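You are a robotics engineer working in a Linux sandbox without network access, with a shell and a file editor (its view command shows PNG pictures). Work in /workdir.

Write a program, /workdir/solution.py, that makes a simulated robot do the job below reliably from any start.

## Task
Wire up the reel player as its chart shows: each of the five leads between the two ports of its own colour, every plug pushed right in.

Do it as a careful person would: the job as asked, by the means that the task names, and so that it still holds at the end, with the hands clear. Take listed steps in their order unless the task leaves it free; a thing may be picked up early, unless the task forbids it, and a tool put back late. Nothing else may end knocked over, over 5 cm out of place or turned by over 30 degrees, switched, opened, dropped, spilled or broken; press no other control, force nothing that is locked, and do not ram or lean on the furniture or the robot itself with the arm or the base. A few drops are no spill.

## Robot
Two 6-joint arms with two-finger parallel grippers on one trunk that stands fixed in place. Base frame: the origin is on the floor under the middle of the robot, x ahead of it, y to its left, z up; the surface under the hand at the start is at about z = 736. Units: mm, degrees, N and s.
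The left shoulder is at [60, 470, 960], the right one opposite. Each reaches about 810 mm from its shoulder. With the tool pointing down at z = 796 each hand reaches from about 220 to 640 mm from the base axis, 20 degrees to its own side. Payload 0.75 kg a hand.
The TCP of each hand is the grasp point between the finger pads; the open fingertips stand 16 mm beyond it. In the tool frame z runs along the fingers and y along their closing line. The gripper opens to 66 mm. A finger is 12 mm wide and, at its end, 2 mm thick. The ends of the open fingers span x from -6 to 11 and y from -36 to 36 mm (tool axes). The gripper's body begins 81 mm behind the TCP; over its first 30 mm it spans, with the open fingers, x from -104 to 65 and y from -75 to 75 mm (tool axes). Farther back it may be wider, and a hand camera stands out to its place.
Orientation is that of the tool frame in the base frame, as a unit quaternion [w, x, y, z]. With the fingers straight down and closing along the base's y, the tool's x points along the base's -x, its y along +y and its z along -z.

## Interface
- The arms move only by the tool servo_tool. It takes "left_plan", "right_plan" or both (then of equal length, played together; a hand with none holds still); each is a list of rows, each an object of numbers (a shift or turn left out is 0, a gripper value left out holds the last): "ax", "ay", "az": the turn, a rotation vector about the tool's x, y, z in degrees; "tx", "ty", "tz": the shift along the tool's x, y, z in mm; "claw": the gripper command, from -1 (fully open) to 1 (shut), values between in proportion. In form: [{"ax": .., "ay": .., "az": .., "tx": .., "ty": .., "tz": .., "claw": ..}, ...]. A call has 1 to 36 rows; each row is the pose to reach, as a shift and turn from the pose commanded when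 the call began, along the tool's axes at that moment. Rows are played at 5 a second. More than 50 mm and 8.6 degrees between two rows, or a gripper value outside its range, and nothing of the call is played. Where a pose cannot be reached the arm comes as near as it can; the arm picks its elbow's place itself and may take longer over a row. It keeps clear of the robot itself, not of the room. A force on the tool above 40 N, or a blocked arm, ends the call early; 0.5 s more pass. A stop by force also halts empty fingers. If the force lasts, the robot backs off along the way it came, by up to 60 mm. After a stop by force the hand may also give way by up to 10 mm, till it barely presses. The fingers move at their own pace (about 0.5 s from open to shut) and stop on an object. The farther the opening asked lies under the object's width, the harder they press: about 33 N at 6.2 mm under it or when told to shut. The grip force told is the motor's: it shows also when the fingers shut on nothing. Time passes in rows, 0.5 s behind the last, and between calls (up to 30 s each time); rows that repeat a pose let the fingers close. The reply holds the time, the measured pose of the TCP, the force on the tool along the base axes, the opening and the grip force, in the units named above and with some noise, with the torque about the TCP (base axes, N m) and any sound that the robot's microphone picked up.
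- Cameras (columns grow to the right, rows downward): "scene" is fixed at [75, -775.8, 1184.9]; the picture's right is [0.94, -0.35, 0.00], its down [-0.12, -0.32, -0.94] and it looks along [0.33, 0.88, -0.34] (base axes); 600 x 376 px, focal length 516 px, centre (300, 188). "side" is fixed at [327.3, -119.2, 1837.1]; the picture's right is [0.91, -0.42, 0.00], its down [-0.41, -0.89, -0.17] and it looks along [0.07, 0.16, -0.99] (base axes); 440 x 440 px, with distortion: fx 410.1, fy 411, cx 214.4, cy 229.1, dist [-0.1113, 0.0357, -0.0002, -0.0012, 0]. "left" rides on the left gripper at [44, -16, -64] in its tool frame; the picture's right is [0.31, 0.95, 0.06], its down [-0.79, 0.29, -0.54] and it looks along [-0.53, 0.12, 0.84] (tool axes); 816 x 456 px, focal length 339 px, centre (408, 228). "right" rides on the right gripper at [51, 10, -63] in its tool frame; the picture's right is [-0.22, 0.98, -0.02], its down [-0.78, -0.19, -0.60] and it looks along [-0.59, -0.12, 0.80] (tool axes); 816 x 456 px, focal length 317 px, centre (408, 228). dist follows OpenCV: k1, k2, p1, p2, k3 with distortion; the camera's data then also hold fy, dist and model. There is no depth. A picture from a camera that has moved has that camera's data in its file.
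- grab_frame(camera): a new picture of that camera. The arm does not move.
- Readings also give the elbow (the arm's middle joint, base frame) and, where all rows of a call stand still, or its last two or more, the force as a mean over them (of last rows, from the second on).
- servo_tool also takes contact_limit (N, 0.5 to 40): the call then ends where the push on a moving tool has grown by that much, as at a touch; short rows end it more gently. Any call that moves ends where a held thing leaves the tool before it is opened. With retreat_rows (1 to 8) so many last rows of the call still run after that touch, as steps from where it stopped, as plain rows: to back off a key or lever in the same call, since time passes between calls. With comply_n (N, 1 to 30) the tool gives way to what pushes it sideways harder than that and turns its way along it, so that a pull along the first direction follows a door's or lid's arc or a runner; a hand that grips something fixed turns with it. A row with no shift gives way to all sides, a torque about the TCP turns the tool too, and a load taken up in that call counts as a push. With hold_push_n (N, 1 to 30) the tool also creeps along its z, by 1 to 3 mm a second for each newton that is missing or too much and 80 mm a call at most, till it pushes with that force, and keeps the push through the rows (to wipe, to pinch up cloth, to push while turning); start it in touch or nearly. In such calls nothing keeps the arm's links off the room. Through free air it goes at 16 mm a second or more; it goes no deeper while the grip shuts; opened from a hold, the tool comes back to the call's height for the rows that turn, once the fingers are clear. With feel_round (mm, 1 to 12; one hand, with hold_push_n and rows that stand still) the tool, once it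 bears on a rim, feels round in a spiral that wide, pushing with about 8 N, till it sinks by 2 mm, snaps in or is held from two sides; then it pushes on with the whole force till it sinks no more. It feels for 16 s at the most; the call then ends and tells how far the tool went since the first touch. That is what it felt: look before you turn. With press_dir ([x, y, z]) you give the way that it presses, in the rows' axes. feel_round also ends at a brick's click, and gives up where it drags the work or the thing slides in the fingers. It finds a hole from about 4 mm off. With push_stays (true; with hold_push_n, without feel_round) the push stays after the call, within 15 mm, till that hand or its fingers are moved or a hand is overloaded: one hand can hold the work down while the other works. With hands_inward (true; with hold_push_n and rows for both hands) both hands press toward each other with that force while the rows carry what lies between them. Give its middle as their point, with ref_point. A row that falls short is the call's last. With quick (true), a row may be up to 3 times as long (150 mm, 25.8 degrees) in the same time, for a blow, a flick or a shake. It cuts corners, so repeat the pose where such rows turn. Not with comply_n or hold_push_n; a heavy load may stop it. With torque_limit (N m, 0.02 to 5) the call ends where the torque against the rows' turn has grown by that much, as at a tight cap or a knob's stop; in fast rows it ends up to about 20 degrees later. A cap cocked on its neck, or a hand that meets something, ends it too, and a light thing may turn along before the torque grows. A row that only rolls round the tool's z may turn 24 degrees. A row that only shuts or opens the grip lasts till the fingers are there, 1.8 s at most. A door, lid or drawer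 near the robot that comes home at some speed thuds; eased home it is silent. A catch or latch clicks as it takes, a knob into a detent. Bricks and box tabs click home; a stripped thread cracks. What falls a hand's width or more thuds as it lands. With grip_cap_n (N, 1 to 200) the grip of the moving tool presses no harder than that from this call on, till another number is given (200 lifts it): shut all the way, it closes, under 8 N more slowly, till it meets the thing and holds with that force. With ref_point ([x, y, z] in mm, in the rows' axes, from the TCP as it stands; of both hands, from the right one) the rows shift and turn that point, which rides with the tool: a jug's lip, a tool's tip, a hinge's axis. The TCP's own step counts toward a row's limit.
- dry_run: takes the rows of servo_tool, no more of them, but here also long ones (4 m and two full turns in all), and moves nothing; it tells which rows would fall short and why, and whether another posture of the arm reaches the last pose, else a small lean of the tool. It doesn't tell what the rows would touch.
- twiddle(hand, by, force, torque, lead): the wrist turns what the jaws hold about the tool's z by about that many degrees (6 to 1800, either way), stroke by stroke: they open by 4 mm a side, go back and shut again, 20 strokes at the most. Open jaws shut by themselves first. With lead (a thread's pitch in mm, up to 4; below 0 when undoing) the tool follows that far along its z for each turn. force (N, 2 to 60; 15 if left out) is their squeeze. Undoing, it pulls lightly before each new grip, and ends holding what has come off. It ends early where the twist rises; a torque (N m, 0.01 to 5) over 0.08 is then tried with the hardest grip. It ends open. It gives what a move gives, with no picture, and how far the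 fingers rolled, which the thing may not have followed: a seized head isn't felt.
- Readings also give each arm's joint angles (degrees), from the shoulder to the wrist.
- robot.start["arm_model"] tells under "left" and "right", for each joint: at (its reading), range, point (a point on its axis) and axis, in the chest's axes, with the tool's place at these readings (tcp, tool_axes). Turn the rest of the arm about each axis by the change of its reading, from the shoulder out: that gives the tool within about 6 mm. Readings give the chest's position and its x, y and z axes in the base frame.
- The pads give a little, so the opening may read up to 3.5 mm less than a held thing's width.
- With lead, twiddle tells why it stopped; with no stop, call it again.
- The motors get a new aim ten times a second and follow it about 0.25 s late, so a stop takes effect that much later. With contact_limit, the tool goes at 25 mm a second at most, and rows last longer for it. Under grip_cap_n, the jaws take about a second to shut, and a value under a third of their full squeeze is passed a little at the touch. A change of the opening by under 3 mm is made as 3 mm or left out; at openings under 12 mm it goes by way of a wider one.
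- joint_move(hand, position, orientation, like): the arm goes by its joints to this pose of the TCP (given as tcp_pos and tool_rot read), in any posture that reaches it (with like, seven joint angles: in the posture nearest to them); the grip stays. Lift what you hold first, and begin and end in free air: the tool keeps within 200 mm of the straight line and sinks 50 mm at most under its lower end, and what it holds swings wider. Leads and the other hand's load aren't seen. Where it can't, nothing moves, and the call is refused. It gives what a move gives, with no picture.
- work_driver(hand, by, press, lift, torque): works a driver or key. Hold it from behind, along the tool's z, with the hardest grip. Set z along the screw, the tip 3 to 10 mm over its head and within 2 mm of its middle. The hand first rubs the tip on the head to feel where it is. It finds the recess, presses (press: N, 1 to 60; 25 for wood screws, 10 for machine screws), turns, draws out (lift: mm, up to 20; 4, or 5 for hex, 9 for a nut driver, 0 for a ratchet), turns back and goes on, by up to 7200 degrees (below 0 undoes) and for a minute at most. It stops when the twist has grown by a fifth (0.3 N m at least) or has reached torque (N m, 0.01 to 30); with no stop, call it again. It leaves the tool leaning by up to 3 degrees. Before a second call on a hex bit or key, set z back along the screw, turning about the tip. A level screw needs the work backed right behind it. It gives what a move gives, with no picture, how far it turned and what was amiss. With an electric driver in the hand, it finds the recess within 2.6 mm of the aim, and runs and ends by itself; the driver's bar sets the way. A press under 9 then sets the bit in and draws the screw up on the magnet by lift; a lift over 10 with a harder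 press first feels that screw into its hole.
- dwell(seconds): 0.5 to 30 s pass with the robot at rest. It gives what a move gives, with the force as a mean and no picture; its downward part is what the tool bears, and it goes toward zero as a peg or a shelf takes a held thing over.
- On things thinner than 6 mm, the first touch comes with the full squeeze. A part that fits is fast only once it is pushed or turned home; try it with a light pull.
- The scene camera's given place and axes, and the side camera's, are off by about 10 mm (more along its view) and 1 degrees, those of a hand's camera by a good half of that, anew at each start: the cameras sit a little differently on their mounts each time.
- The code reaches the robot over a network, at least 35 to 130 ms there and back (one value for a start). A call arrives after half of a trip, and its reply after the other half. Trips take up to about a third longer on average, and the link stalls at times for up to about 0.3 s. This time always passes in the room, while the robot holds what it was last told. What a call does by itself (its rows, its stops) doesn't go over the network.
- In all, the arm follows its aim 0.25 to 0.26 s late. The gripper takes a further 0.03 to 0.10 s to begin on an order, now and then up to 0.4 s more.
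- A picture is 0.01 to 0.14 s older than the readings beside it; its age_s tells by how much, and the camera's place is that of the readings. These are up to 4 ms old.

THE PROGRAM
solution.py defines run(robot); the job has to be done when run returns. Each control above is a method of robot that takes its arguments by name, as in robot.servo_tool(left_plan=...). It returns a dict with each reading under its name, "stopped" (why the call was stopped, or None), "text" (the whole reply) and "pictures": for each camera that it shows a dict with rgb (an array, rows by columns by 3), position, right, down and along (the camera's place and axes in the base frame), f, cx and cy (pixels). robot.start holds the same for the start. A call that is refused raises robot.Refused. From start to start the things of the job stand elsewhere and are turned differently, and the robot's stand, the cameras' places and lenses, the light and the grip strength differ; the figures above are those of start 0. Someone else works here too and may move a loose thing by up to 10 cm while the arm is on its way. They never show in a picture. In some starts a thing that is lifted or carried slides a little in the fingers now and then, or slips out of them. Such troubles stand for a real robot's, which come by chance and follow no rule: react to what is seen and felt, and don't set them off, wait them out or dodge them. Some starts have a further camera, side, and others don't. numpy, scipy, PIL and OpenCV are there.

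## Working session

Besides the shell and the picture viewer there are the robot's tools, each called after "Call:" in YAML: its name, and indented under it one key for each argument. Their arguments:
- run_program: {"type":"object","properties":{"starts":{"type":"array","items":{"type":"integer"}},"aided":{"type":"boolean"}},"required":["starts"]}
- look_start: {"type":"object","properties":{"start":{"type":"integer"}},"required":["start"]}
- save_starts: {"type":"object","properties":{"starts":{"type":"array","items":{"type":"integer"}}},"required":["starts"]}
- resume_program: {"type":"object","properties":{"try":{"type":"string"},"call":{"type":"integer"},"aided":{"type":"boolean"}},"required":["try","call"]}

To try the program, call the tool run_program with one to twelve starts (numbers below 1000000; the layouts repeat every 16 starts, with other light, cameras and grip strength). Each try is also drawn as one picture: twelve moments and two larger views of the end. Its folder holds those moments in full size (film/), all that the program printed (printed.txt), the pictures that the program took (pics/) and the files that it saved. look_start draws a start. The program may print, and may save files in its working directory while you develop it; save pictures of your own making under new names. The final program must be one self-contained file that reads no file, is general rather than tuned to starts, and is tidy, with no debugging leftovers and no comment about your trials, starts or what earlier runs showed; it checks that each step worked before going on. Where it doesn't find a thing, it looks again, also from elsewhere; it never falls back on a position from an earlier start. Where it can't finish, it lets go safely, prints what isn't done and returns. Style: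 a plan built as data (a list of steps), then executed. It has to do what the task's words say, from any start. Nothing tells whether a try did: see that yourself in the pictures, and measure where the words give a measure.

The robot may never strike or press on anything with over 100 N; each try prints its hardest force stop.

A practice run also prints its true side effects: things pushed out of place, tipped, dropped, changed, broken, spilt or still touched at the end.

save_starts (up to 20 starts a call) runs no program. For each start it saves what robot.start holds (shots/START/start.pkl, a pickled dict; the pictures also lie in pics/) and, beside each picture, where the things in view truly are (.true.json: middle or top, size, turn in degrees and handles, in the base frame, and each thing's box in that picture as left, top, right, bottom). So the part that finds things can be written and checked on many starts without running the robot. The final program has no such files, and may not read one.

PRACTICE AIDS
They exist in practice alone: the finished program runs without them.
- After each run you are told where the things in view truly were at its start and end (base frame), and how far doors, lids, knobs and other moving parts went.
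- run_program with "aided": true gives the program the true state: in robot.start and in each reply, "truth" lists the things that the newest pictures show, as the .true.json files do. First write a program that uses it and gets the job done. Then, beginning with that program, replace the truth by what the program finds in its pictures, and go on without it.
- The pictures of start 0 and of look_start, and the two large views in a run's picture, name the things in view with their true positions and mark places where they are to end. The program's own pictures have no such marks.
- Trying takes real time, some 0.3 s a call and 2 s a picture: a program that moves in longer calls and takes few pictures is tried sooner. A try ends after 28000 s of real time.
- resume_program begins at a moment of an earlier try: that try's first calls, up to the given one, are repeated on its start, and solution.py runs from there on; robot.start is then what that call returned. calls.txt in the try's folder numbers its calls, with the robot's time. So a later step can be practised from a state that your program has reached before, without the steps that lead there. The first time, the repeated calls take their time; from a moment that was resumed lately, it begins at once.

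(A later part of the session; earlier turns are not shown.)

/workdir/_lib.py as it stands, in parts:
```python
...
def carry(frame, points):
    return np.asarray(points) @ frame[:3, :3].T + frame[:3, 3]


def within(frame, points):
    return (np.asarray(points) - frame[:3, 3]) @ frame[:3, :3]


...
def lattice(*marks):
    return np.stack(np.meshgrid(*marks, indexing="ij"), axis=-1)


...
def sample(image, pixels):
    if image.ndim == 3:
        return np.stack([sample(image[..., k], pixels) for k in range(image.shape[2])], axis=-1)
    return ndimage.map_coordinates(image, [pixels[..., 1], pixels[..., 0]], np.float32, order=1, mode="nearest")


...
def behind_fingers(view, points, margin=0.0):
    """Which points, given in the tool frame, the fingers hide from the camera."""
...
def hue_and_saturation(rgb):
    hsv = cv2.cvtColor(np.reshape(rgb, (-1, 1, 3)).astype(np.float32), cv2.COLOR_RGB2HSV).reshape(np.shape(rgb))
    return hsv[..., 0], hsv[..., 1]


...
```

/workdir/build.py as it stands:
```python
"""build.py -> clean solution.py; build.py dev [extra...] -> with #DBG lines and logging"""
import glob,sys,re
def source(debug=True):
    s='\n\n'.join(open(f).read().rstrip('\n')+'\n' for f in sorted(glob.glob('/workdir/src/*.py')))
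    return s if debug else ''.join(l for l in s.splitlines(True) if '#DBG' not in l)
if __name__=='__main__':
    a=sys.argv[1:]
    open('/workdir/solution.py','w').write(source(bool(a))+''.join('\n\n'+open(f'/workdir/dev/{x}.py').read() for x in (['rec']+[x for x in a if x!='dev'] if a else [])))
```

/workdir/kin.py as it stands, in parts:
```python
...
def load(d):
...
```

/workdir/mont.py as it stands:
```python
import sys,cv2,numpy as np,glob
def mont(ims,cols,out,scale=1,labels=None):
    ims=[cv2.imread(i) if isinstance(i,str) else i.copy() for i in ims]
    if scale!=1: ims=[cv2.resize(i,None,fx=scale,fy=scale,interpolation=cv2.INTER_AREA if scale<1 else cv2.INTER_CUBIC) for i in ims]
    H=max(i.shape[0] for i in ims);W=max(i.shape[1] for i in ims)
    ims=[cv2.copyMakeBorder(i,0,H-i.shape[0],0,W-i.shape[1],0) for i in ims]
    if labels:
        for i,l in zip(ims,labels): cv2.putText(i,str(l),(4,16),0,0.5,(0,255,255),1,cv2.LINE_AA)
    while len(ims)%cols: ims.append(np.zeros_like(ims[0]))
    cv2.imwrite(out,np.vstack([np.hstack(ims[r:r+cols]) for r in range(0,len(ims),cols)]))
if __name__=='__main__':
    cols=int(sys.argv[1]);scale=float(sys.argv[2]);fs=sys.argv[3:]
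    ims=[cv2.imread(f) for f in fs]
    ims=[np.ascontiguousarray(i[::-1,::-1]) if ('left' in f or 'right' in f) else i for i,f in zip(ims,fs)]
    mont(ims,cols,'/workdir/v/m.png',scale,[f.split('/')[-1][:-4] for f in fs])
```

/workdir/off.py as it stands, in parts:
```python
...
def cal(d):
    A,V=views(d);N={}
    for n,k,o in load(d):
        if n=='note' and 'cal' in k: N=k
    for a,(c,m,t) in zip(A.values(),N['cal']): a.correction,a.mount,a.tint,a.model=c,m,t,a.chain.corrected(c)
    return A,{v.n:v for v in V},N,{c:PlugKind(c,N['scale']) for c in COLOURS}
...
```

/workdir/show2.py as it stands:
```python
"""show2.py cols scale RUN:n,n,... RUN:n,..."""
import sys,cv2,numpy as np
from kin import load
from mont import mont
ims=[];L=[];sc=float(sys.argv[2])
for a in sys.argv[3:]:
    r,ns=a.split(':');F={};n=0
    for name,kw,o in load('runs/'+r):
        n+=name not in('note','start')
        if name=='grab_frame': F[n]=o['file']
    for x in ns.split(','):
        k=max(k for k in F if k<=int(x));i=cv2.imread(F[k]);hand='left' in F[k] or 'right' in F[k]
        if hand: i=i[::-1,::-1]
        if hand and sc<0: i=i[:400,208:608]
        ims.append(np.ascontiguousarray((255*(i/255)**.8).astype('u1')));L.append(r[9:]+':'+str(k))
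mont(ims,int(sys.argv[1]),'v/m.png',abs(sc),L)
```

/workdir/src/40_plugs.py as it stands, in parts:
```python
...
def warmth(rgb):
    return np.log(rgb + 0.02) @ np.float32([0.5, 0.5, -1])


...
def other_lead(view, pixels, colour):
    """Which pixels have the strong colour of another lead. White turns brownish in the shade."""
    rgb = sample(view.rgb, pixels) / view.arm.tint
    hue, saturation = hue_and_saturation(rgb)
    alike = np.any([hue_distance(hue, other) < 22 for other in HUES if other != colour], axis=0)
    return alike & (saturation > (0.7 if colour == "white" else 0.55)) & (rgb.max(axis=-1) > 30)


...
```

```bash
cd /workdir && cat > lq <<'E'
#!/bin/bash
./lg $1 ${2:-0} ${3:-99999} | grep -vE ' plug \[| port |seated|astride|s\]     ' | sed -E 's/ [0-9]+s\]/]/' | cut -c1-110
E
chmod +x lq; ./lq 027 | head -70
```

```text
[0] STEP 4 plug the blue lead
[4]  spot (-110 97 -143 | 0.81 1.00)
[7]  second 0.81 0.55 0.80 [-113.7 94.0 8.5 -142.1 -27.6 102.0]
[20]  RELAY drag right -10 [-101.1 103.8] [-149.0 -53.8 -78.0] [-210.0 -162.9]
[28]  shut 0.6 -16.4 [-0.7 0.0 -2.5 0.0 0.1 0.1]
[45]  spot 
[48]  spot (-120 125 153 | 0.66 0.92)
[51]  spot (-120 125 153 | 0.66 0.92)
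[55]  spot (-120 125 153 | 0.66 0.92)
[59]  spot (-112 133 102 | 0.75 0.89)
[62]  second 0.75 0.45 0.82 [-109.4 131.4 5.5 71.5 -34.9 174.6]
[80]  lies [-109.1 131.8 4.5 72.9 -32.5 -2.4]
[80]  grip left 35 -13 0 29 -9
[90]  shut 16.5 -0.5 [0.4 0.0 0.6 0.0 -0.0 0.0]
[95]  held [0.5 0.4 -0.6 1.0 24.9 -0.6] 0.36 0.85 COVERED
[101] SETBACK another lead came up with the plug
[101] STEP 4 plug the blue lead
[104]  spot (-113 133 81 | 0.62 0.93)
[107]  spot (-113 133 82 | 0.70 0.93)
[110]  second 0.70 0.70 0.90 [-112.5 130.7 2.9 72.2 -23.7 3.8]
[128]  lies [-113.3 130.6 4.2 72.7 -23.1 2.1]
[128]  grip left 35 -13 0 29 -9
[138]  shut 16.5 -0.5 [1.2 0.0 1.2 0.0 9.4 0.0]
[143]  held [1.9 0.4 0.3 1.2 14.5 0.7] 0.82 0.84 COVERED
[149] SETBACK another lead came up with the plug
[149] STEP 4 plug the blue lead
[152]  spot (-111 133 81 | 0.66 0.91)
[155]  spot (-113 133 83 | 0.68 0.92)
[158]  spot (-113 132 89 | 0.73 0.89)
[161]  second 0.73 0.51 0.84 [-112.4 130.9 4.1 72.9 -23.4 3.6]
[179]  lies [-112.9 131.1 3.9 73.8 -21.9 1.7]
[179]  grip left 35 -13 0 29 -9
[189]  shut 16.5 -0.5 [1.0 0.0 1.5 0.0 8.6 0.0]
[194]  held [3.2 -1.0 -2.2 -3.0 9.0 -11.9] 0.42 0.72 COVERED
[207]  held [2.6 -1.6 -1.5 -3.9 10.3 -10.2] 0.88 0.88 COVERED
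[210]  held [2.5 -1.6 -1.4 -4.0 10.7 -10.3] 0.84 0.84 COVERED
[224]  PRESS blue left 35 push 22 [-3.6 -2.8 4.2] False
[237] SETBACK the plug has come out
[237] STEP 5 plug the green lea
[242]  spot (-95 -305 -7 | 0.80 0.87) (-63 -373 -49 | 0.75 1.00)
[245]  second 0.80 0.78 0.79 [-95.3 -304.5 6.3 -6.6 -1.1 15.1]
[263]  lies [-95.0 -305.0 5.7 -7.2 -1.7 -0.6]
[263]  grip right 25 -13 18 7 -22
[273]  shut 11.4 -0.4 [1.3 0.0 0.8 0.0 3.9 21.7]
[278]  held [1.5 0.2 -0.5 0.8 0.7 9.3] 0.66 0.67 
[289]  held [1.2 -0.0 -0.4 0.2 1.0 7.6] 0.85 0.82 
[292]  held [1.7 -0.1 -0.6 0.2 1.2 8.0] 0.84 0.84 
[299]  held [2.2 -0.0 -1.8 1.0 -1.7 10.8] 0.75 0.75 
[311]  PRESS green right 25 push 12 [1.4 0.4 -1.2] True
[321] STEP 8 plug the green lea
[325]  spot (7 -191 -46 | 0.71 1.00)
[328]  second 0.71 0.49 0.85 [5.3 -189.6 5.3 -24.9 -24.6 28.5]
[340]  RELAY drag right -10 [-9.6 -182.7] [-162.0 -139.8 96.0] [-243.8 -89.8]
[348]  shut 3.6 -8.2 [0.7 0.0 -2.7 0.0 0.0 -0.1]
[361]  spot (12 -193 -28 | 0.71 1.00)
[364]  second 0.71 0.69 0.89 [10.3 -191.4 5.3 -22.6 -20.0 12.6]
[376]  RELAY drag right -10 [-5.3 -184.9] [-168.0 -142.8 102.0] [-251.4 -95.7]
[384]  shut 3.3 -8.5 [-0.2 0.0 -2.7 -0.0 -0.1 0.0]
[397]  spot (7 -193 -28 | 0.75 1.00)
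[400]  second 0.75 0.79 0.91 [6.3 -191.7 4.5 -24.2 -17.4 11.4]
[412]  RELAY drag right 5 [-9.4 -184.6] [-126.0 -139.8 42.0] [-212.5 -149.8]
[420]  shut 0.4 -11.4 [2.1 0.0 -2.1 -0.0 0.4 0.1]
[430] SETBACK the plug can't be brought within reach
[430] STEP 8 plug the green lea
[433]  spot (-8 -190 -36 | 0.69 1.00)
[436]  spot (-8 -190 -39 | 0.73 1.00)
[439]  second 0.73 0.64 0.89 [-9.0 -189.5 3.7 -32.2 -20.2 8.5]
[451]  RELAY drag right -10 [-23.3 -180.5] [-170.0 -157.8 120.0] [-262.5 -119.9]
[459]  shut 4.1 -7.7 [0.5 0.0 -3.0 0.0 0.4 0.3]
[472]  spot (6 -192 -28 | 0.80 1.00)
```

```bash
cd /workdir && ./lq 027 472 | grep -vE 'spot|second|held|lies|grip' | cut -c1-90| head -90; python3 show2.py 3 0.6 027_start9609:143,210,234,325,331,334,337,347,361
```

```text
[487]  RELAY drag right 5 [-10.0 -183.4] [-127.0 -139.8 48.0] [-209.6 -152.3]
[495]  shut 0.8 -11.0 [1.5 0.0 -2.2 0.0 0.1 -0.2]
[498]  STOPPED stopped in row 4 (right hand): the force on the tool passed its limit at 40
[524]  RELAY drag right -10 [-17.4 -180.4] [-151.0 -154.8 -150.0] [-247.0 -165.3]
[533]  shut 1.7 -10.1 [-1.1 0.0 -2.5 0.0 -0.3 -0.4]
[536]  STOPPED stopped in row 4 (right hand): the force on the tool passed its limit at 40
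[544] SETBACK the plug can't be brought within reach
[544] STEP 8 plug the green lea
[563]  RELAY drag right 5 [-15.5 -183.0] [-144.0 -140.8 42.0] [-228.2 -152.0]
[571]  shut 0.9 -10.9 [0.7 0.0 -2.4 0.0 0.3 -0.1]
[574]  STOPPED stopped in row 4 (right hand): the force on the tool passed its limit at 40
[603]  RELAY drag right 5 [-20.8 -182.7] [-141.0 -144.8 42.0] [-229.6 -156.9]
[610]  shut 0.5 -11.3 [-0.3 0.0 -2.3 -0.0 0.2 0.1]
[613]  STOPPED stopped in row 4 (right hand): the force on the tool passed its limit at 40
[639]  RELAY drag right 5 [-15.6 -180.7] [-134.0 -139.8 42.0] [-217.0 -150.4]
[646]  shut 0.4 -11.4 [0.6 0.0 -2.3 -0.0 0.3 -0.0]
[649]  STOPPED stopped in row 4 (right hand): the force on the tool passed its limit at 40
[657] SETBACK the plug can't be brought within reach
[657] STEP 4 plug the blue lead
[694]  RELAY drag left -10 [-42.9 42.3] [-102.0 12.2 180.0] [-225.5 -7.2]
[702]  shut 0.0 -17.0 [1.3 0.0 -0.9 0.0 0.1 -0.2]
[738]  RELAY drag left -10 [-19.3 62.8] [-157.0 6.2 -144.0] [-235.3 -21.5]
[746]  shut 2.0 -15.0 [-0.3 0.0 -1.9 -0.0 0.2 0.4]
[780]  RELAY drag left -10 [-66.5 28.8] [-180.0 12.2 -168.0] [-250.6 3.8]
[788]  shut 1.3 -15.7 [-0.5 0.0 -0.7 0.0 -0.1 0.0]
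[798] SETBACK the plug can't be brought within reach
[798] STEP 4 plug the blue lead
[833]  shut 16.4 -0.6 [0.7 0.0 -1.1 0.0 -4.4 0.0]
[862]  PRESS blue left 35 push 19.0 [-0.4 0.1 -0.6] True
[872] STEP 5 plug the green lea
[886]  shut 11.2 -0.6 [-1.6 0.0 1.7 0.0 0.3 23.2]
[894]  PRESS green right 40 push 22 [-0.7 0.1 -0.1] False
[904]  STOPPED stopped in row 1 (right hand): the force on the tool passed its limit at 40
[910]  STOPPED stopped in row 1 (right hand): the force on the tool passed its limit at 40
[921] STEP 8 plug the green lea
[943]  RELAY drag right 5 [-18.0 -173.9] [-127.0 -132.8 48.0] [-209.6 -145.2]
[950]  shut 0.0 -11.8 [0.9 0.0 -2.3 -0.0 0.2 0.3]
[953]  STOPPED stopped in row 4 (right hand): the force on the tool passed its limit at 40
[1003]  RELAY drag right 5 [-20.9 -173.0] [-131.0 -126.8 42.0] [-212.5 -135.4]
[1010]  shut 1.0 -10.8 [0.4 0.0 -2.1 0.0 0.2 0.1]
[1013]  STOPPED stopped in row 4 (right hand): the force on the tool passed its limit at 4
[1039]  RELAY drag right -10 [-17.7 -179.4] [-153.0 -149.8 -150.0] [-248.5 -159.4]
[1048]  shut 1.4 -10.4 [-0.2 0.0 -2.7 0.0 -0.0 -0.3]
[1051]  STOPPED stopped in row 4 (right hand): the force on the tool passed its limit at 4
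[1059] SETBACK the plug can't be brought within reach
[1059] STEP 8 plug the green lea
[1102]  RELAY drag right -10 [-23.9 -170.4] [-148.0 -132.8 -144.0] [-236.4 -142.3]
[1110]  shut 0.4 -11.4 [-0.1 0.0 -2.5 0.0 0.1 -0.3]
[1113]  STOPPED stopped in row 4 (right hand): the force on the tool passed its limit at 4
[1140]  RELAY drag right 5 [-18.5 -174.9] [-134.0 -127.8 42.0] [-216.4 -136.8]
[1148]  shut 0.5 -11.3 [1.5 0.0 -2.3 -0.0 0.5 0.2]
[1151]  STOPPED stopped in row 4 (right hand): the force on the tool passed its limit at 4
[1177]  RELAY drag right 5 [-12.2 -181.6] [-137.0 -136.8 42.0] [-223.7 -147.5]
[1185]  shut 0.3 -11.5 [1.1 0.0 -2.3 0.0 0.4 -0.1]
[1188]  STOPPED stopped in row 4 (right hand): the force on the tool passed its limit at 4
[1196] SETBACK the plug can't be brought within reach
[1196] STEP 8 plug the green lea
[1214]  RELAY drag right 5 [-15.7 -184.2] [-130.0 -127.8 42.0] [-209.2 -134.6]
[1222]  shut 1.2 -10.6 [0.5 0.0 -2.2 0.0 0.1 0.4]
[1250]  RELAY drag right -10 [-23.0 -185.4] [-133.0 -135.8 -144.0] [-223.1 -141.7]
[1258]  shut 0.0 -11.8 [1.1 0.0 -2.3 0.0 -0.0 -0.0]
[1310]  shut 11.4 -0.4 [1.8 0.0 -0.4 0.0 -1.0 -4.8]
[1339]  PRESS green right 30 push 26 [0.7 -0.5 -0.2] True
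[1349] STEP 4 plug the blue lead
[1358] STEP 5 plug the green lea
[1367] SETBACK the plug has come out
[1367] STEP 5 plug the green lea
[1433]  RELAY drag right 20 [-25.5 -245.2] [-76.0 -249.8 -12.0] [-142.2 -247.2]
[1440]  shut 2.0 -9.8 [-1.2 0.0 -2.2 0.0 -0.5 -0.2]
[1485]  shut 11.4 -0.4 [-0.4 0.0 -0.1 -0.0 0.1 12.6]
[1496] SETBACK another lead came up with the plug
[1496] STEP 5 plug the green lea
[1531]  shut 0.0 -11.8 [-1.4 0.0 -1.4 0.0 -6.3 1.8]
[1531] SETBACK the fingers shut on nothing
[1534] STEP 8 plug the green lea
[1542] STEP 4 plug the blue lead
[1551] STEP 5 plug the green lea
[1571]  RELAY drag right -10 [-33.4 -286.7] [-177.0 -211.8 150.0] [-250.3 -186.2]
[1580]  shut 2.2 -9.6 [0.7 0.0 -2.7 0.0 0.0 -0.1]
[1586]  STOPPED None
[1588] SETBACK a pose was out of reach
[1616] STEP 5 plug the green lea
[1650]  shut 11.7 -0.1 [0.4 0.0 -1.5 0.0 -6.2 0.3]
[1658] SETBACK the lead is caught
[1669] STEP 5 plug the green lea
[1703]  shut 11.4 -0.4 [-1.7 0.0 1.3 0.0 1.7 -0.2]
[1731]  PRESS green right 30 push 15.0 [0.4 0.1 -0.8] True
[1741] STEP 8 plug the green lea
[1749] SETBACK the plug has come out
[1749] STEP 8 plug the green lea
```

View /workdir/v/m.png

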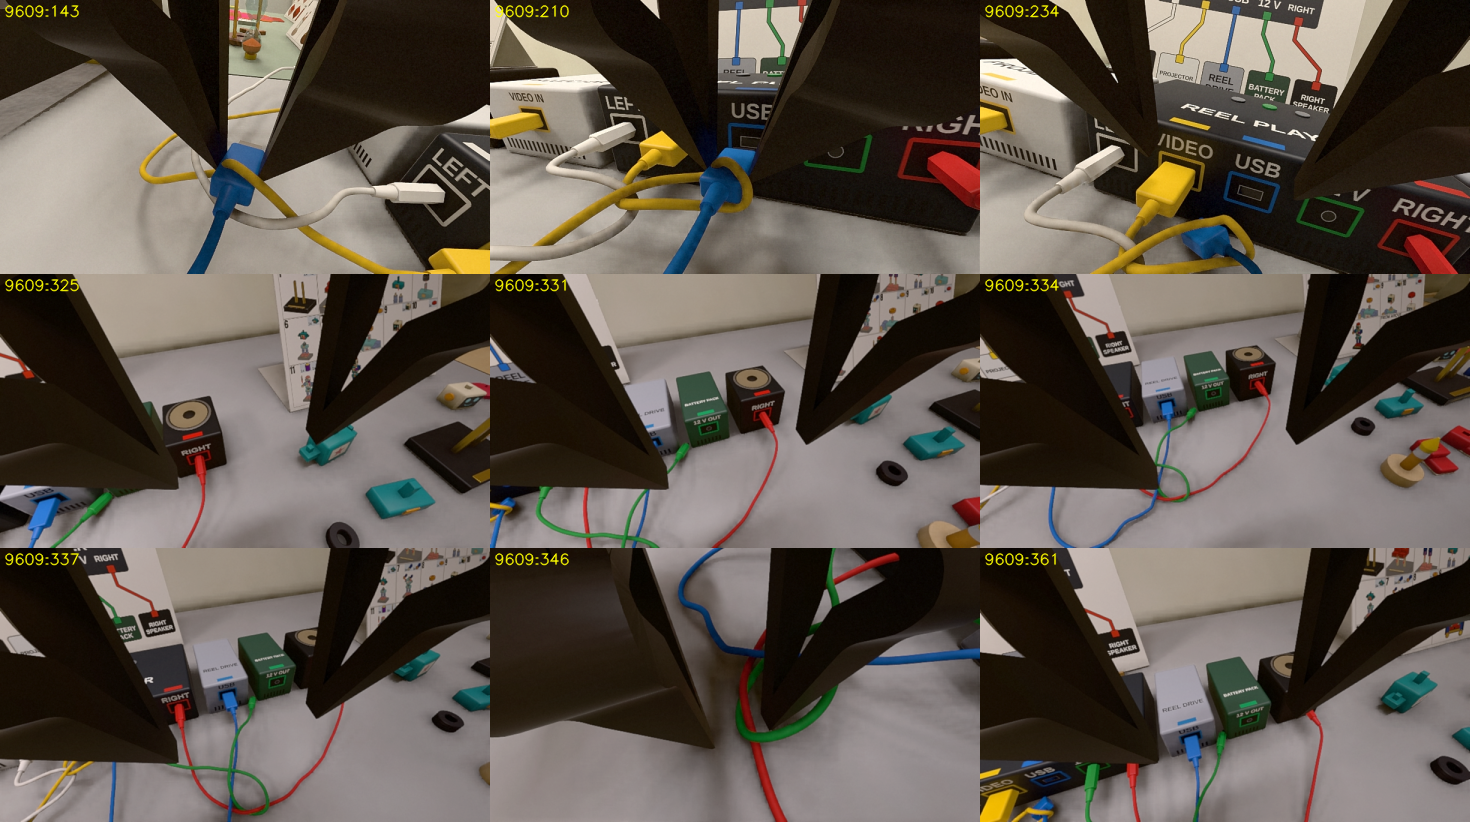

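```bash
cd /workdir && for r in runs/02[2-4]*; do n=$(grep -B1 'another lead' $r/dbg.txt | grep held | sed -E 's/\[([0-9]+) .*\] ([0-9.]+ [0-9.]+)(.*)/\1\3/' | tr '\n' ';'); [ -n "$n" ] && echo $r $n; done; sed -n '/^def trace_cable/,$p' old/src_024/45_spotting.py; cat src/20_pictures.py | sed -n 1,72p
```

```text
runs/023_start48 933 COVERED;990 COVERED;
runs/024_start16015 478 COVERED;931 COVERED;975 COVERED;
runs/024_start17600 915 COVERED;958 COVERED;
def trace_cable(view, kind, frame):
    """Places on the cable behind a plug where the fingers would meet nothing else: how far along it each one is,
    and the frame that the plug would have if the cable ran straight on from there."""
    corner, step = np.array([-170, -120]), pose((-10, 0, 0))
    places = carry(frame, lattice(np.arange(corner[0], 60), np.arange(corner[1], 120), [2 - kind.height / 2]))
    rgb, shown = plan_view(view, places[:, :, 0])
    own = blurred(lead_mask(rgb, kind.colour) * shown, 1.5)
    leads = np.float32(np.any([lead_mask(rgb, colour) > 0.6 for colour in COLOURS], axis=0))
    ways = [(0.0, [pose((-kind.length - 6, 0, 0))])]
    for _ in range(9):
        ways = [(score - (turn / 50) ** 2, way + [way[-1] @ pose(yaw=turn) @ step])
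                for score, way in ways for turn in range(-30, 31, 6)]
        colours = sample(own, np.array([way[-1][:2, 3] - corner for _, way in ways])[:, ::-1])
        ways = [(score + colour, way) for colour, (score, way) in zip(colours, ways)]
        ways = sorted(ways, key=lambda pair: -pair[0])[:30]
    for count, place in enumerate(ways[0][1]):
        middle, beside = (carry(place, lattice(range(-6, 5), across, [0]))[..., 1::-1] - corner[::-1]
                          for across in ([0], np.r_[-12:-5, 6:13]))
        if sample(own, middle).mean() > 0.4 and sample(leads, beside).mean() < 0.08:
            along = kind.length + 6 + 10 * count
            yield -along, frame @ place @ pose((along, 0, 0))
# ---------------------------------------------------------------- pictures


def told_camera(picture):
    return pose_from_axes(picture["position"], [picture["right"], picture["down"], picture["along"]])


class View:
    """A picture of a hand camera, with the arm's joints and opening at that moment."""

    def __init__(self, arm, picture):
        self.arm, self.opening = arm, arm.opening
        self.rgb = np.asarray(picture["rgb"])
        self.focal = picture["f"]
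        self.centre = np.array([picture["cx"], picture["cy"]]) - 0.5
        exact = arm.chain.inverse(told_camera(picture) @ np.linalg.inv(arm.told_mount), arm.joints)
        self.joints = arm.joints if exact is None else exact

    @property
    def tool(self):
        return self.arm.model.forward(self.joints)

    @property
    def camera(self):
        return self.tool @ self.arm.mount

    def pixels(self, points):
        """Where points, given in the camera's own frame, lie in the picture."""
        return self.centre + self.focal * points[..., :2] / np.maximum(points[..., 2:], 1.0)

    def rays(self, pixels):
        return unit(np.insert((pixels - self.centre) / self.focal, 2, 1.0, axis=-1))

    def shows(self, pixels, margin=3):
        return np.all((pixels > margin) & (pixels < np.array(self.rgb.shape[1::-1]) - 1 - margin), axis=-1)


def blurred(image, width):
    return cv2.GaussianBlur(image.astype(np.float32), (0, 0), width)


def sample(image, pixels):
    if image.ndim == 3:
        return np.stack([sample(image[..., k], pixels) for k in range(image.shape[2])], axis=-1)
    return ndimage.map_coordinates(image, [pixels[..., 1], pixels[..., 0]], np.float32, order=1, mode="nearest")


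def outline(corners, spacing=3.0):
    """Points along the convex hull of pixels: their shares of each corner, and their outward normals."""
    hull = cv2.convexHull(corners.astype(np.float32), returnPoints=False).ravel()
    sides = corners[np.roll(hull, -1)] - corners[hull]
    ends = np.r_[0, np.cumsum(np.linalg.norm(sides, axis=1) + 1e-9)]
    count = int(np.clip(ends[-1] / spacing, 8, 400))
    marks = (np.arange(count) + 0.5) * ends[-1] / count
    side = np.searchsorted(ends, marks) - 1
    part = ((marks - ends[side]) / np.diff(ends)[side])[:, None]
    pick = np.eye(len(corners))
    return (1 - part) * pick[hull[side]] + part * pick[np.roll(hull, -1)[side]], unit(sides[side, ::-1] * [1, -1])


def find_edges(image, pixels, normals, reach, either=0.0):
    """How far along each normal the clearest near rise lies, and its strength; a fall counts by the share either."""
    marks = np.arange(-reach - 1, reach + 1.1, 0.5)
    profile = sample(image, pixels[:, None] + marks[:, None] * normals[:, None])
    rise = profile[:, 2:] - profile[:, :-2]
    rise = np.maximum(rise, -either * rise)
    before, middle, after = rise[:, :-2], rise[:, 1:-1], rise[:, 2:]
    marks = marks[2:-2]
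    peaks = np.where((middle >= before) & (middle > after), np.maximum(middle, 0), 0)
    best = np.arange(len(pixels)), np.argmax(peaks * np.exp(-(marks / reach) ** 2), axis=1)
    bend = np.minimum(before - 2 * middle + after, -1e-6)[best]
    return marks[best[1]] + np.clip(0.25 * (before - after)[best] / bend, -0.25, 0.25), peaks[best]
```

```bash
cd /workdir && grep -h COVERED runs/023_start48/dbg.txt runs/024_start16015/dbg.txt runs/024_start17600/dbg.txt | cut -c1-90; grep -h -A14 'another lead' runs/023_start48/dbg.txt runs/024_start16015/dbg.txt runs/024_start17600/dbg.txt | grep -E 'held' | cut -c1-90; python3 show2.py 4 -0.9 023_start48:933,990 024_start16015:478,931,975 024_start17600:915,958
```

```text
[933 1168s]  held [5.6 -0.4 -2.5 -0.3 0.7 -3.8] 0.66 0.80 COVERED
[990 1248s]  held [1.5 0.2 -4.7 1.1 0.3 -6.5] 0.65 0.73 COVERED
[478 648s]  held [-0.4 0.2 0.4 0.5 2.8 1.5] 0.72 0.50 COVERED
[931 1220s]  held [-0.3 -0.2 -0.5 -0.1 -0.3 -0.4] 0.94 0.93 COVERED
[975 1284s]  held [0.4 -0.1 -0.5 -0.2 -0.5 -1.9] 0.91 0.91 COVERED
[1019 1348s]  held [0.5 -0.2 -0.5 -0.1 -0.6 0.1] 0.82 0.82 COVERED
[915 1208s]  held [1.0 -0.1 -1.2 -0.1 -1.2 3.9] 0.62 0.65 COVERED
[958 1269s]  held [7.7 -0.1 -3.2 -0.0 -0.6 12.9] 0.78 0.92 COVERED
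[1032 1306s]  held [1.7 -0.4 4.2 -0.2 1.5 -33.1] 0.65 0.80 
[1049 1328s]  held [1.2 -0.4 5.0 -0.2 2.5 -31.4] 0.81 0.82 
[1052 1331s]  held [1.4 -0.4 5.1 -0.1 3.2 -33.0] 0.78 0.78 
[521 708s]  held [-0.5 0.2 0.1 0.2 5.6 0.4] 0.76 0.76 
[527 714s]  held [-1.3 0.5 0.9 0.7 9.6 -8.8] 0.66 0.65 
[530 718s]  held [-1.2 0.4 0.8 0.8 7.9 -9.4] 0.45 0.44 
[975 1284s]  held [0.4 -0.1 -0.5 -0.2 -0.5 -1.9] 0.91 0.91 COVERED
[1019 1348s]  held [0.5 -0.2 -0.5 -0.1 -0.6 0.1] 0.82 0.82 COVERED
[1030 1362s]  held [0.0 -0.2 -0.2 -0.1 0.5 2.4] 0.76 0.76 
[1033 1365s]  held [-0.2 -0.2 -0.2 -0.3 0.4 -0.1] 0.92 0.92 
[958 1269s]  held [7.7 -0.1 -3.2 -0.0 -0.6 12.9] 0.78 0.92 COVERED
```

View /workdir/v/m.png

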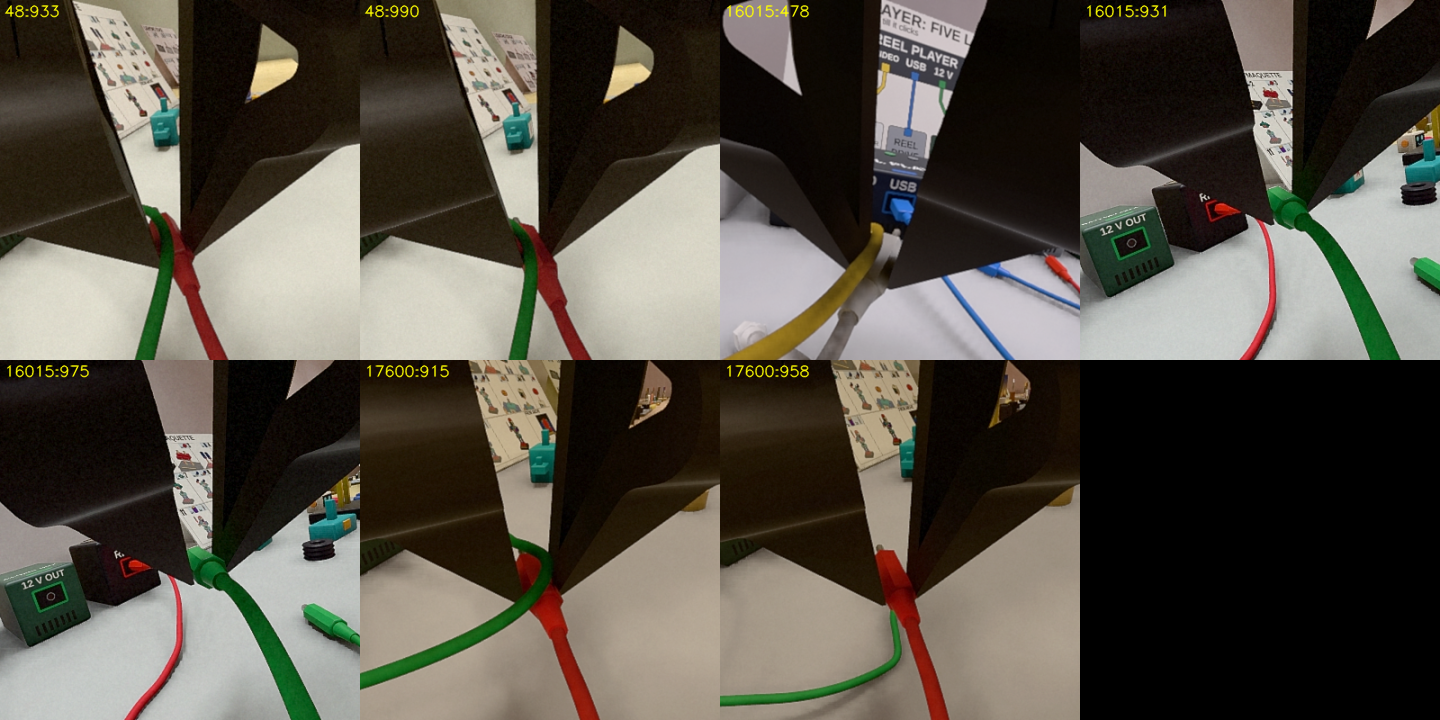

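```bash
cd /workdir && cat > d34.py <<'E'
from off import *
def cov(self, view, held, z, front, gs):
    along, across = np.linspace(2 - self.length, front, 16), np.linspace(-0.3, 0.3, 5) * self.width
    top = carry(held, lattice(along, across, [z * self.height]))
    pixels = view.pixels(within(view.arm.mount, top))
    rgb = sample(view.rgb, pixels) / view.arm.tint
    pale = hue_and_saturation(rgb)[1] < {"white": 0, "yellow": 0.5}.get(self.colour, 0.25)
    white = pale & (warmth(rgb / 150) > 0) & (rgb.max(axis=-1) > 30)
    if gs: white &= rgb[...,0]>0.97*rgb[...,1]
    return np.mean((white | other_lead(view, pixels, self.colour)) & ~behind_fingers(view, top))
tot=0
for d in sorted(glob.glob('runs/02[2-7]_*')):
    A,V,N,K=cal(d);n=0
    for name,kw,o in load(d):
        n+=name not in('note','start')
        if name=='note' and 'held' in kw and n in V:
            c,h=kw['held'];r=[cov(K[c],V[n],h,*p) for p in((.45,-3,0),(.35,-4,0),(.35,-4,1))];tot+=1
            if max(r)>.08: print(d[5:8],d[14:],n,c,'%.2f %.2f %.2f'%tuple(r),end=' | ')
print(tot)
E
OPENBLAS_NUM_THREADS=1 python3 d34.py
```

```text
022 29 382 white 0.07 0.09 0.09 | 022 36 607 white 0.06 0.09 0.09 | 023 36 470 white 0.06 0.09 0.09 | 023 36 473 white 0.07 0.09 0.09 | 023 48 933 red 0.19 0.14 0.14 | 023 48 990 red 0.14 0.14 0.14 | 023 52 775 white 0.04 0.09 0.09 | 023 52 859 green 0.10 0.00 0.00 | 024 14413 812 green 0.10 0.00 0.00 | 024 16015 478 white 0.35 0.35 0.35 | 024 16015 931 green 0.14 0.00 0.00 | 024 16015 975 green 0.15 0.00 0.00 | 024 16015 1019 green 0.12 0.00 0.00 | 024 17600 618 white 0.05 0.09 0.09 | 024 17600 621 white 0.10 0.06 0.06 | 024 17600 850 red 0.07 0.11 0.11 | 024 17600 915 red 0.15 0.23 0.23 | 024 17600 958 red 0.14 0.00 0.00 | 024 8008 926 red 0.10 0.11 0.11 | 024 9609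 802 blue 0.15 0.17 0.17 | 025 9609 114 blue 0.17 0.21 0.21 | 025 9609 799 blue 0.12 0.17 0.17 | 026 9609 186 blue 0.30 0.35 0.35 | 026 9609 543 blue 0.06 0.11 0.11 | 026 9609 794 blue 0.28 0.29 0.29 | 027 9609 95 blue 0.19 0.24 0.24 | 027 9609 143 blue 0.25 0.24 0.24 | 027 9609 194 blue 0.31 0.31 0.31 | 027 9609 207 blue 0.29 0.29 0.29 | 027 9609 210 blue 0.28 0.31 0.31 | 027 9609 1490 green 0.12 0.00 0.00 | 1166
```

```bash
cd /workdir && grep -c "no loose plug" runs/02*/dbg.txt | grep -v ':0'; cat runs/02[1-4]*/dbg.txt | grep SETBACK | sed -E 's/.*SETBACK //' | cut -c1-50 | sort | uniq -c | sort -rn; cat d31.py; cat dev/rec.py
```

```text
runs/021_start20/dbg.txt:1
runs/022_start36/dbg.txt:37
     70 a pose is out of reach
     38 no loose plug is to be seen
     15 the plug is not where it was seen
     12 neither the plug nor its cable can be reached
      7 something keeps the fingers from the plug
      7 another lead came up with the plug
      4 not all ports were seen
      3 neither the port nor a plug in it is to be seen
      2 the lead is caught
      2 stopped in row 1 (right hand): the force on the to
      1 stopped in row 4 (right hand): the held thing left
from off import *
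def show(d,c,pi,ns,F,drags=0):
    J,V=job(d);B=J.bench
    for p in B.ports: p.taken=True
    p=B.ports[pi];p.taken=False;p.drags=drags
    J.table_views=[V[n] for n in ns];plug=carry(B.row@F,BODY);P=B.before_row(320,5,150);t=time.time()
    H=list(cable_holds(J.table_views,c,P,plug));O=list(J.ways_to_drag(plug,p));print(len(H),len(O),time.time()-t)
    pl=[plan_view(v,P) for v in J.table_views];im=sum(r*s[...,None] for r,s in pl)/np.maximum(sum(s for r,s in pl),1)[...,None]
    im=np.ascontiguousarray(cv2.resize(np.clip(im[...,::-1]*170,0,255).astype('u1'),None,fx=2,fy=2))
    px=lambda x:tuple((2*(within(B.row,x)-within(B.row,P[0,0]))[1::-1]).astype(int).tolist())
    for h,w,cr in H: cv2.arrowedLine(im,px(h[:3,3]),px(carry(h,(8,0,0))),(0,0,0) if cr<.08 else (255,0,255),1,tipLength=.4)
    cv2.circle(im,px(plug),8,(0,255,255),2)
    if O:
        m,g,s,e=max(O,key=lambda o:o[0]);print(m,g.hand.arm.name,g.pitch,six(between(B.row,s)));cv2.arrowedLine(im,px(s[:3,3]),px(e[:3,3]),(0,128,255),2)
    y=px(plug)[0];y=min(max(y-380,0),im.shape[1]-640)
    return np.ascontiguousarray(im[::-1,y:y+640][:,::-1])
if __name__=='__main__':
    d='runs/024_start9609'
    ims=[show(d,'blue',4,[709,712,715,718,721,725],pose((-111,97,8),-143)),show(d,'green',8,[994,997,1000,1003,1009,1012],pose((-80,-115,4),-89,-46))]
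    mont(ims,2,'v/m.png',1)
import pickle, time
np.set_printoptions(precision=2,suppress=True,linewidth=200)
class Rec:
    def __init__(s,robot):
        global REC
        REC=s;s._r=robot;s.start=robot.start;s.Refused=robot.Refused;s.f=open('log.pkl','wb');s.t=open('dbg.txt','w');s.n=0;s.time=0;s.put('start',{},robot.start)
    def put(s,name,kw,o):
        s.time=o.get('time_s',s.time)
        o=dict(o);o['pictures']={c:{k:v for k,v in p.items() if k!='rgb'} for c,p in o.get('pictures',{}).items()}
        pickle.dump((name,kw,o),s.f);s.f.flush()
    def note(s,**kw): pickle.dump(('note',kw,{}),s.f);s.f.flush()
    def __getattr__(s,name):
        def call(**kw):
            o=getattr(s._r,name)(**kw);s.n+=1;s.put(name,kw,o);return o
        return call
def dbg(*a):
    print(f'[{REC.n} {REC.time:.0f}s]',*a,file=REC.t,flush=True)
def six(F): return np.r_[F[:3,3],angles(F)]
np.set_printoptions(formatter={'float':lambda x:'%.1f'%x},legacy='1.25')
def brief(b,ms): return ' '.join('(%.0f %.0f %.0f | %.2f %.2f)'%(*six(between(b.row,m.frame))[[0,1,3]],m.support,m.visible) for m in ms)
```

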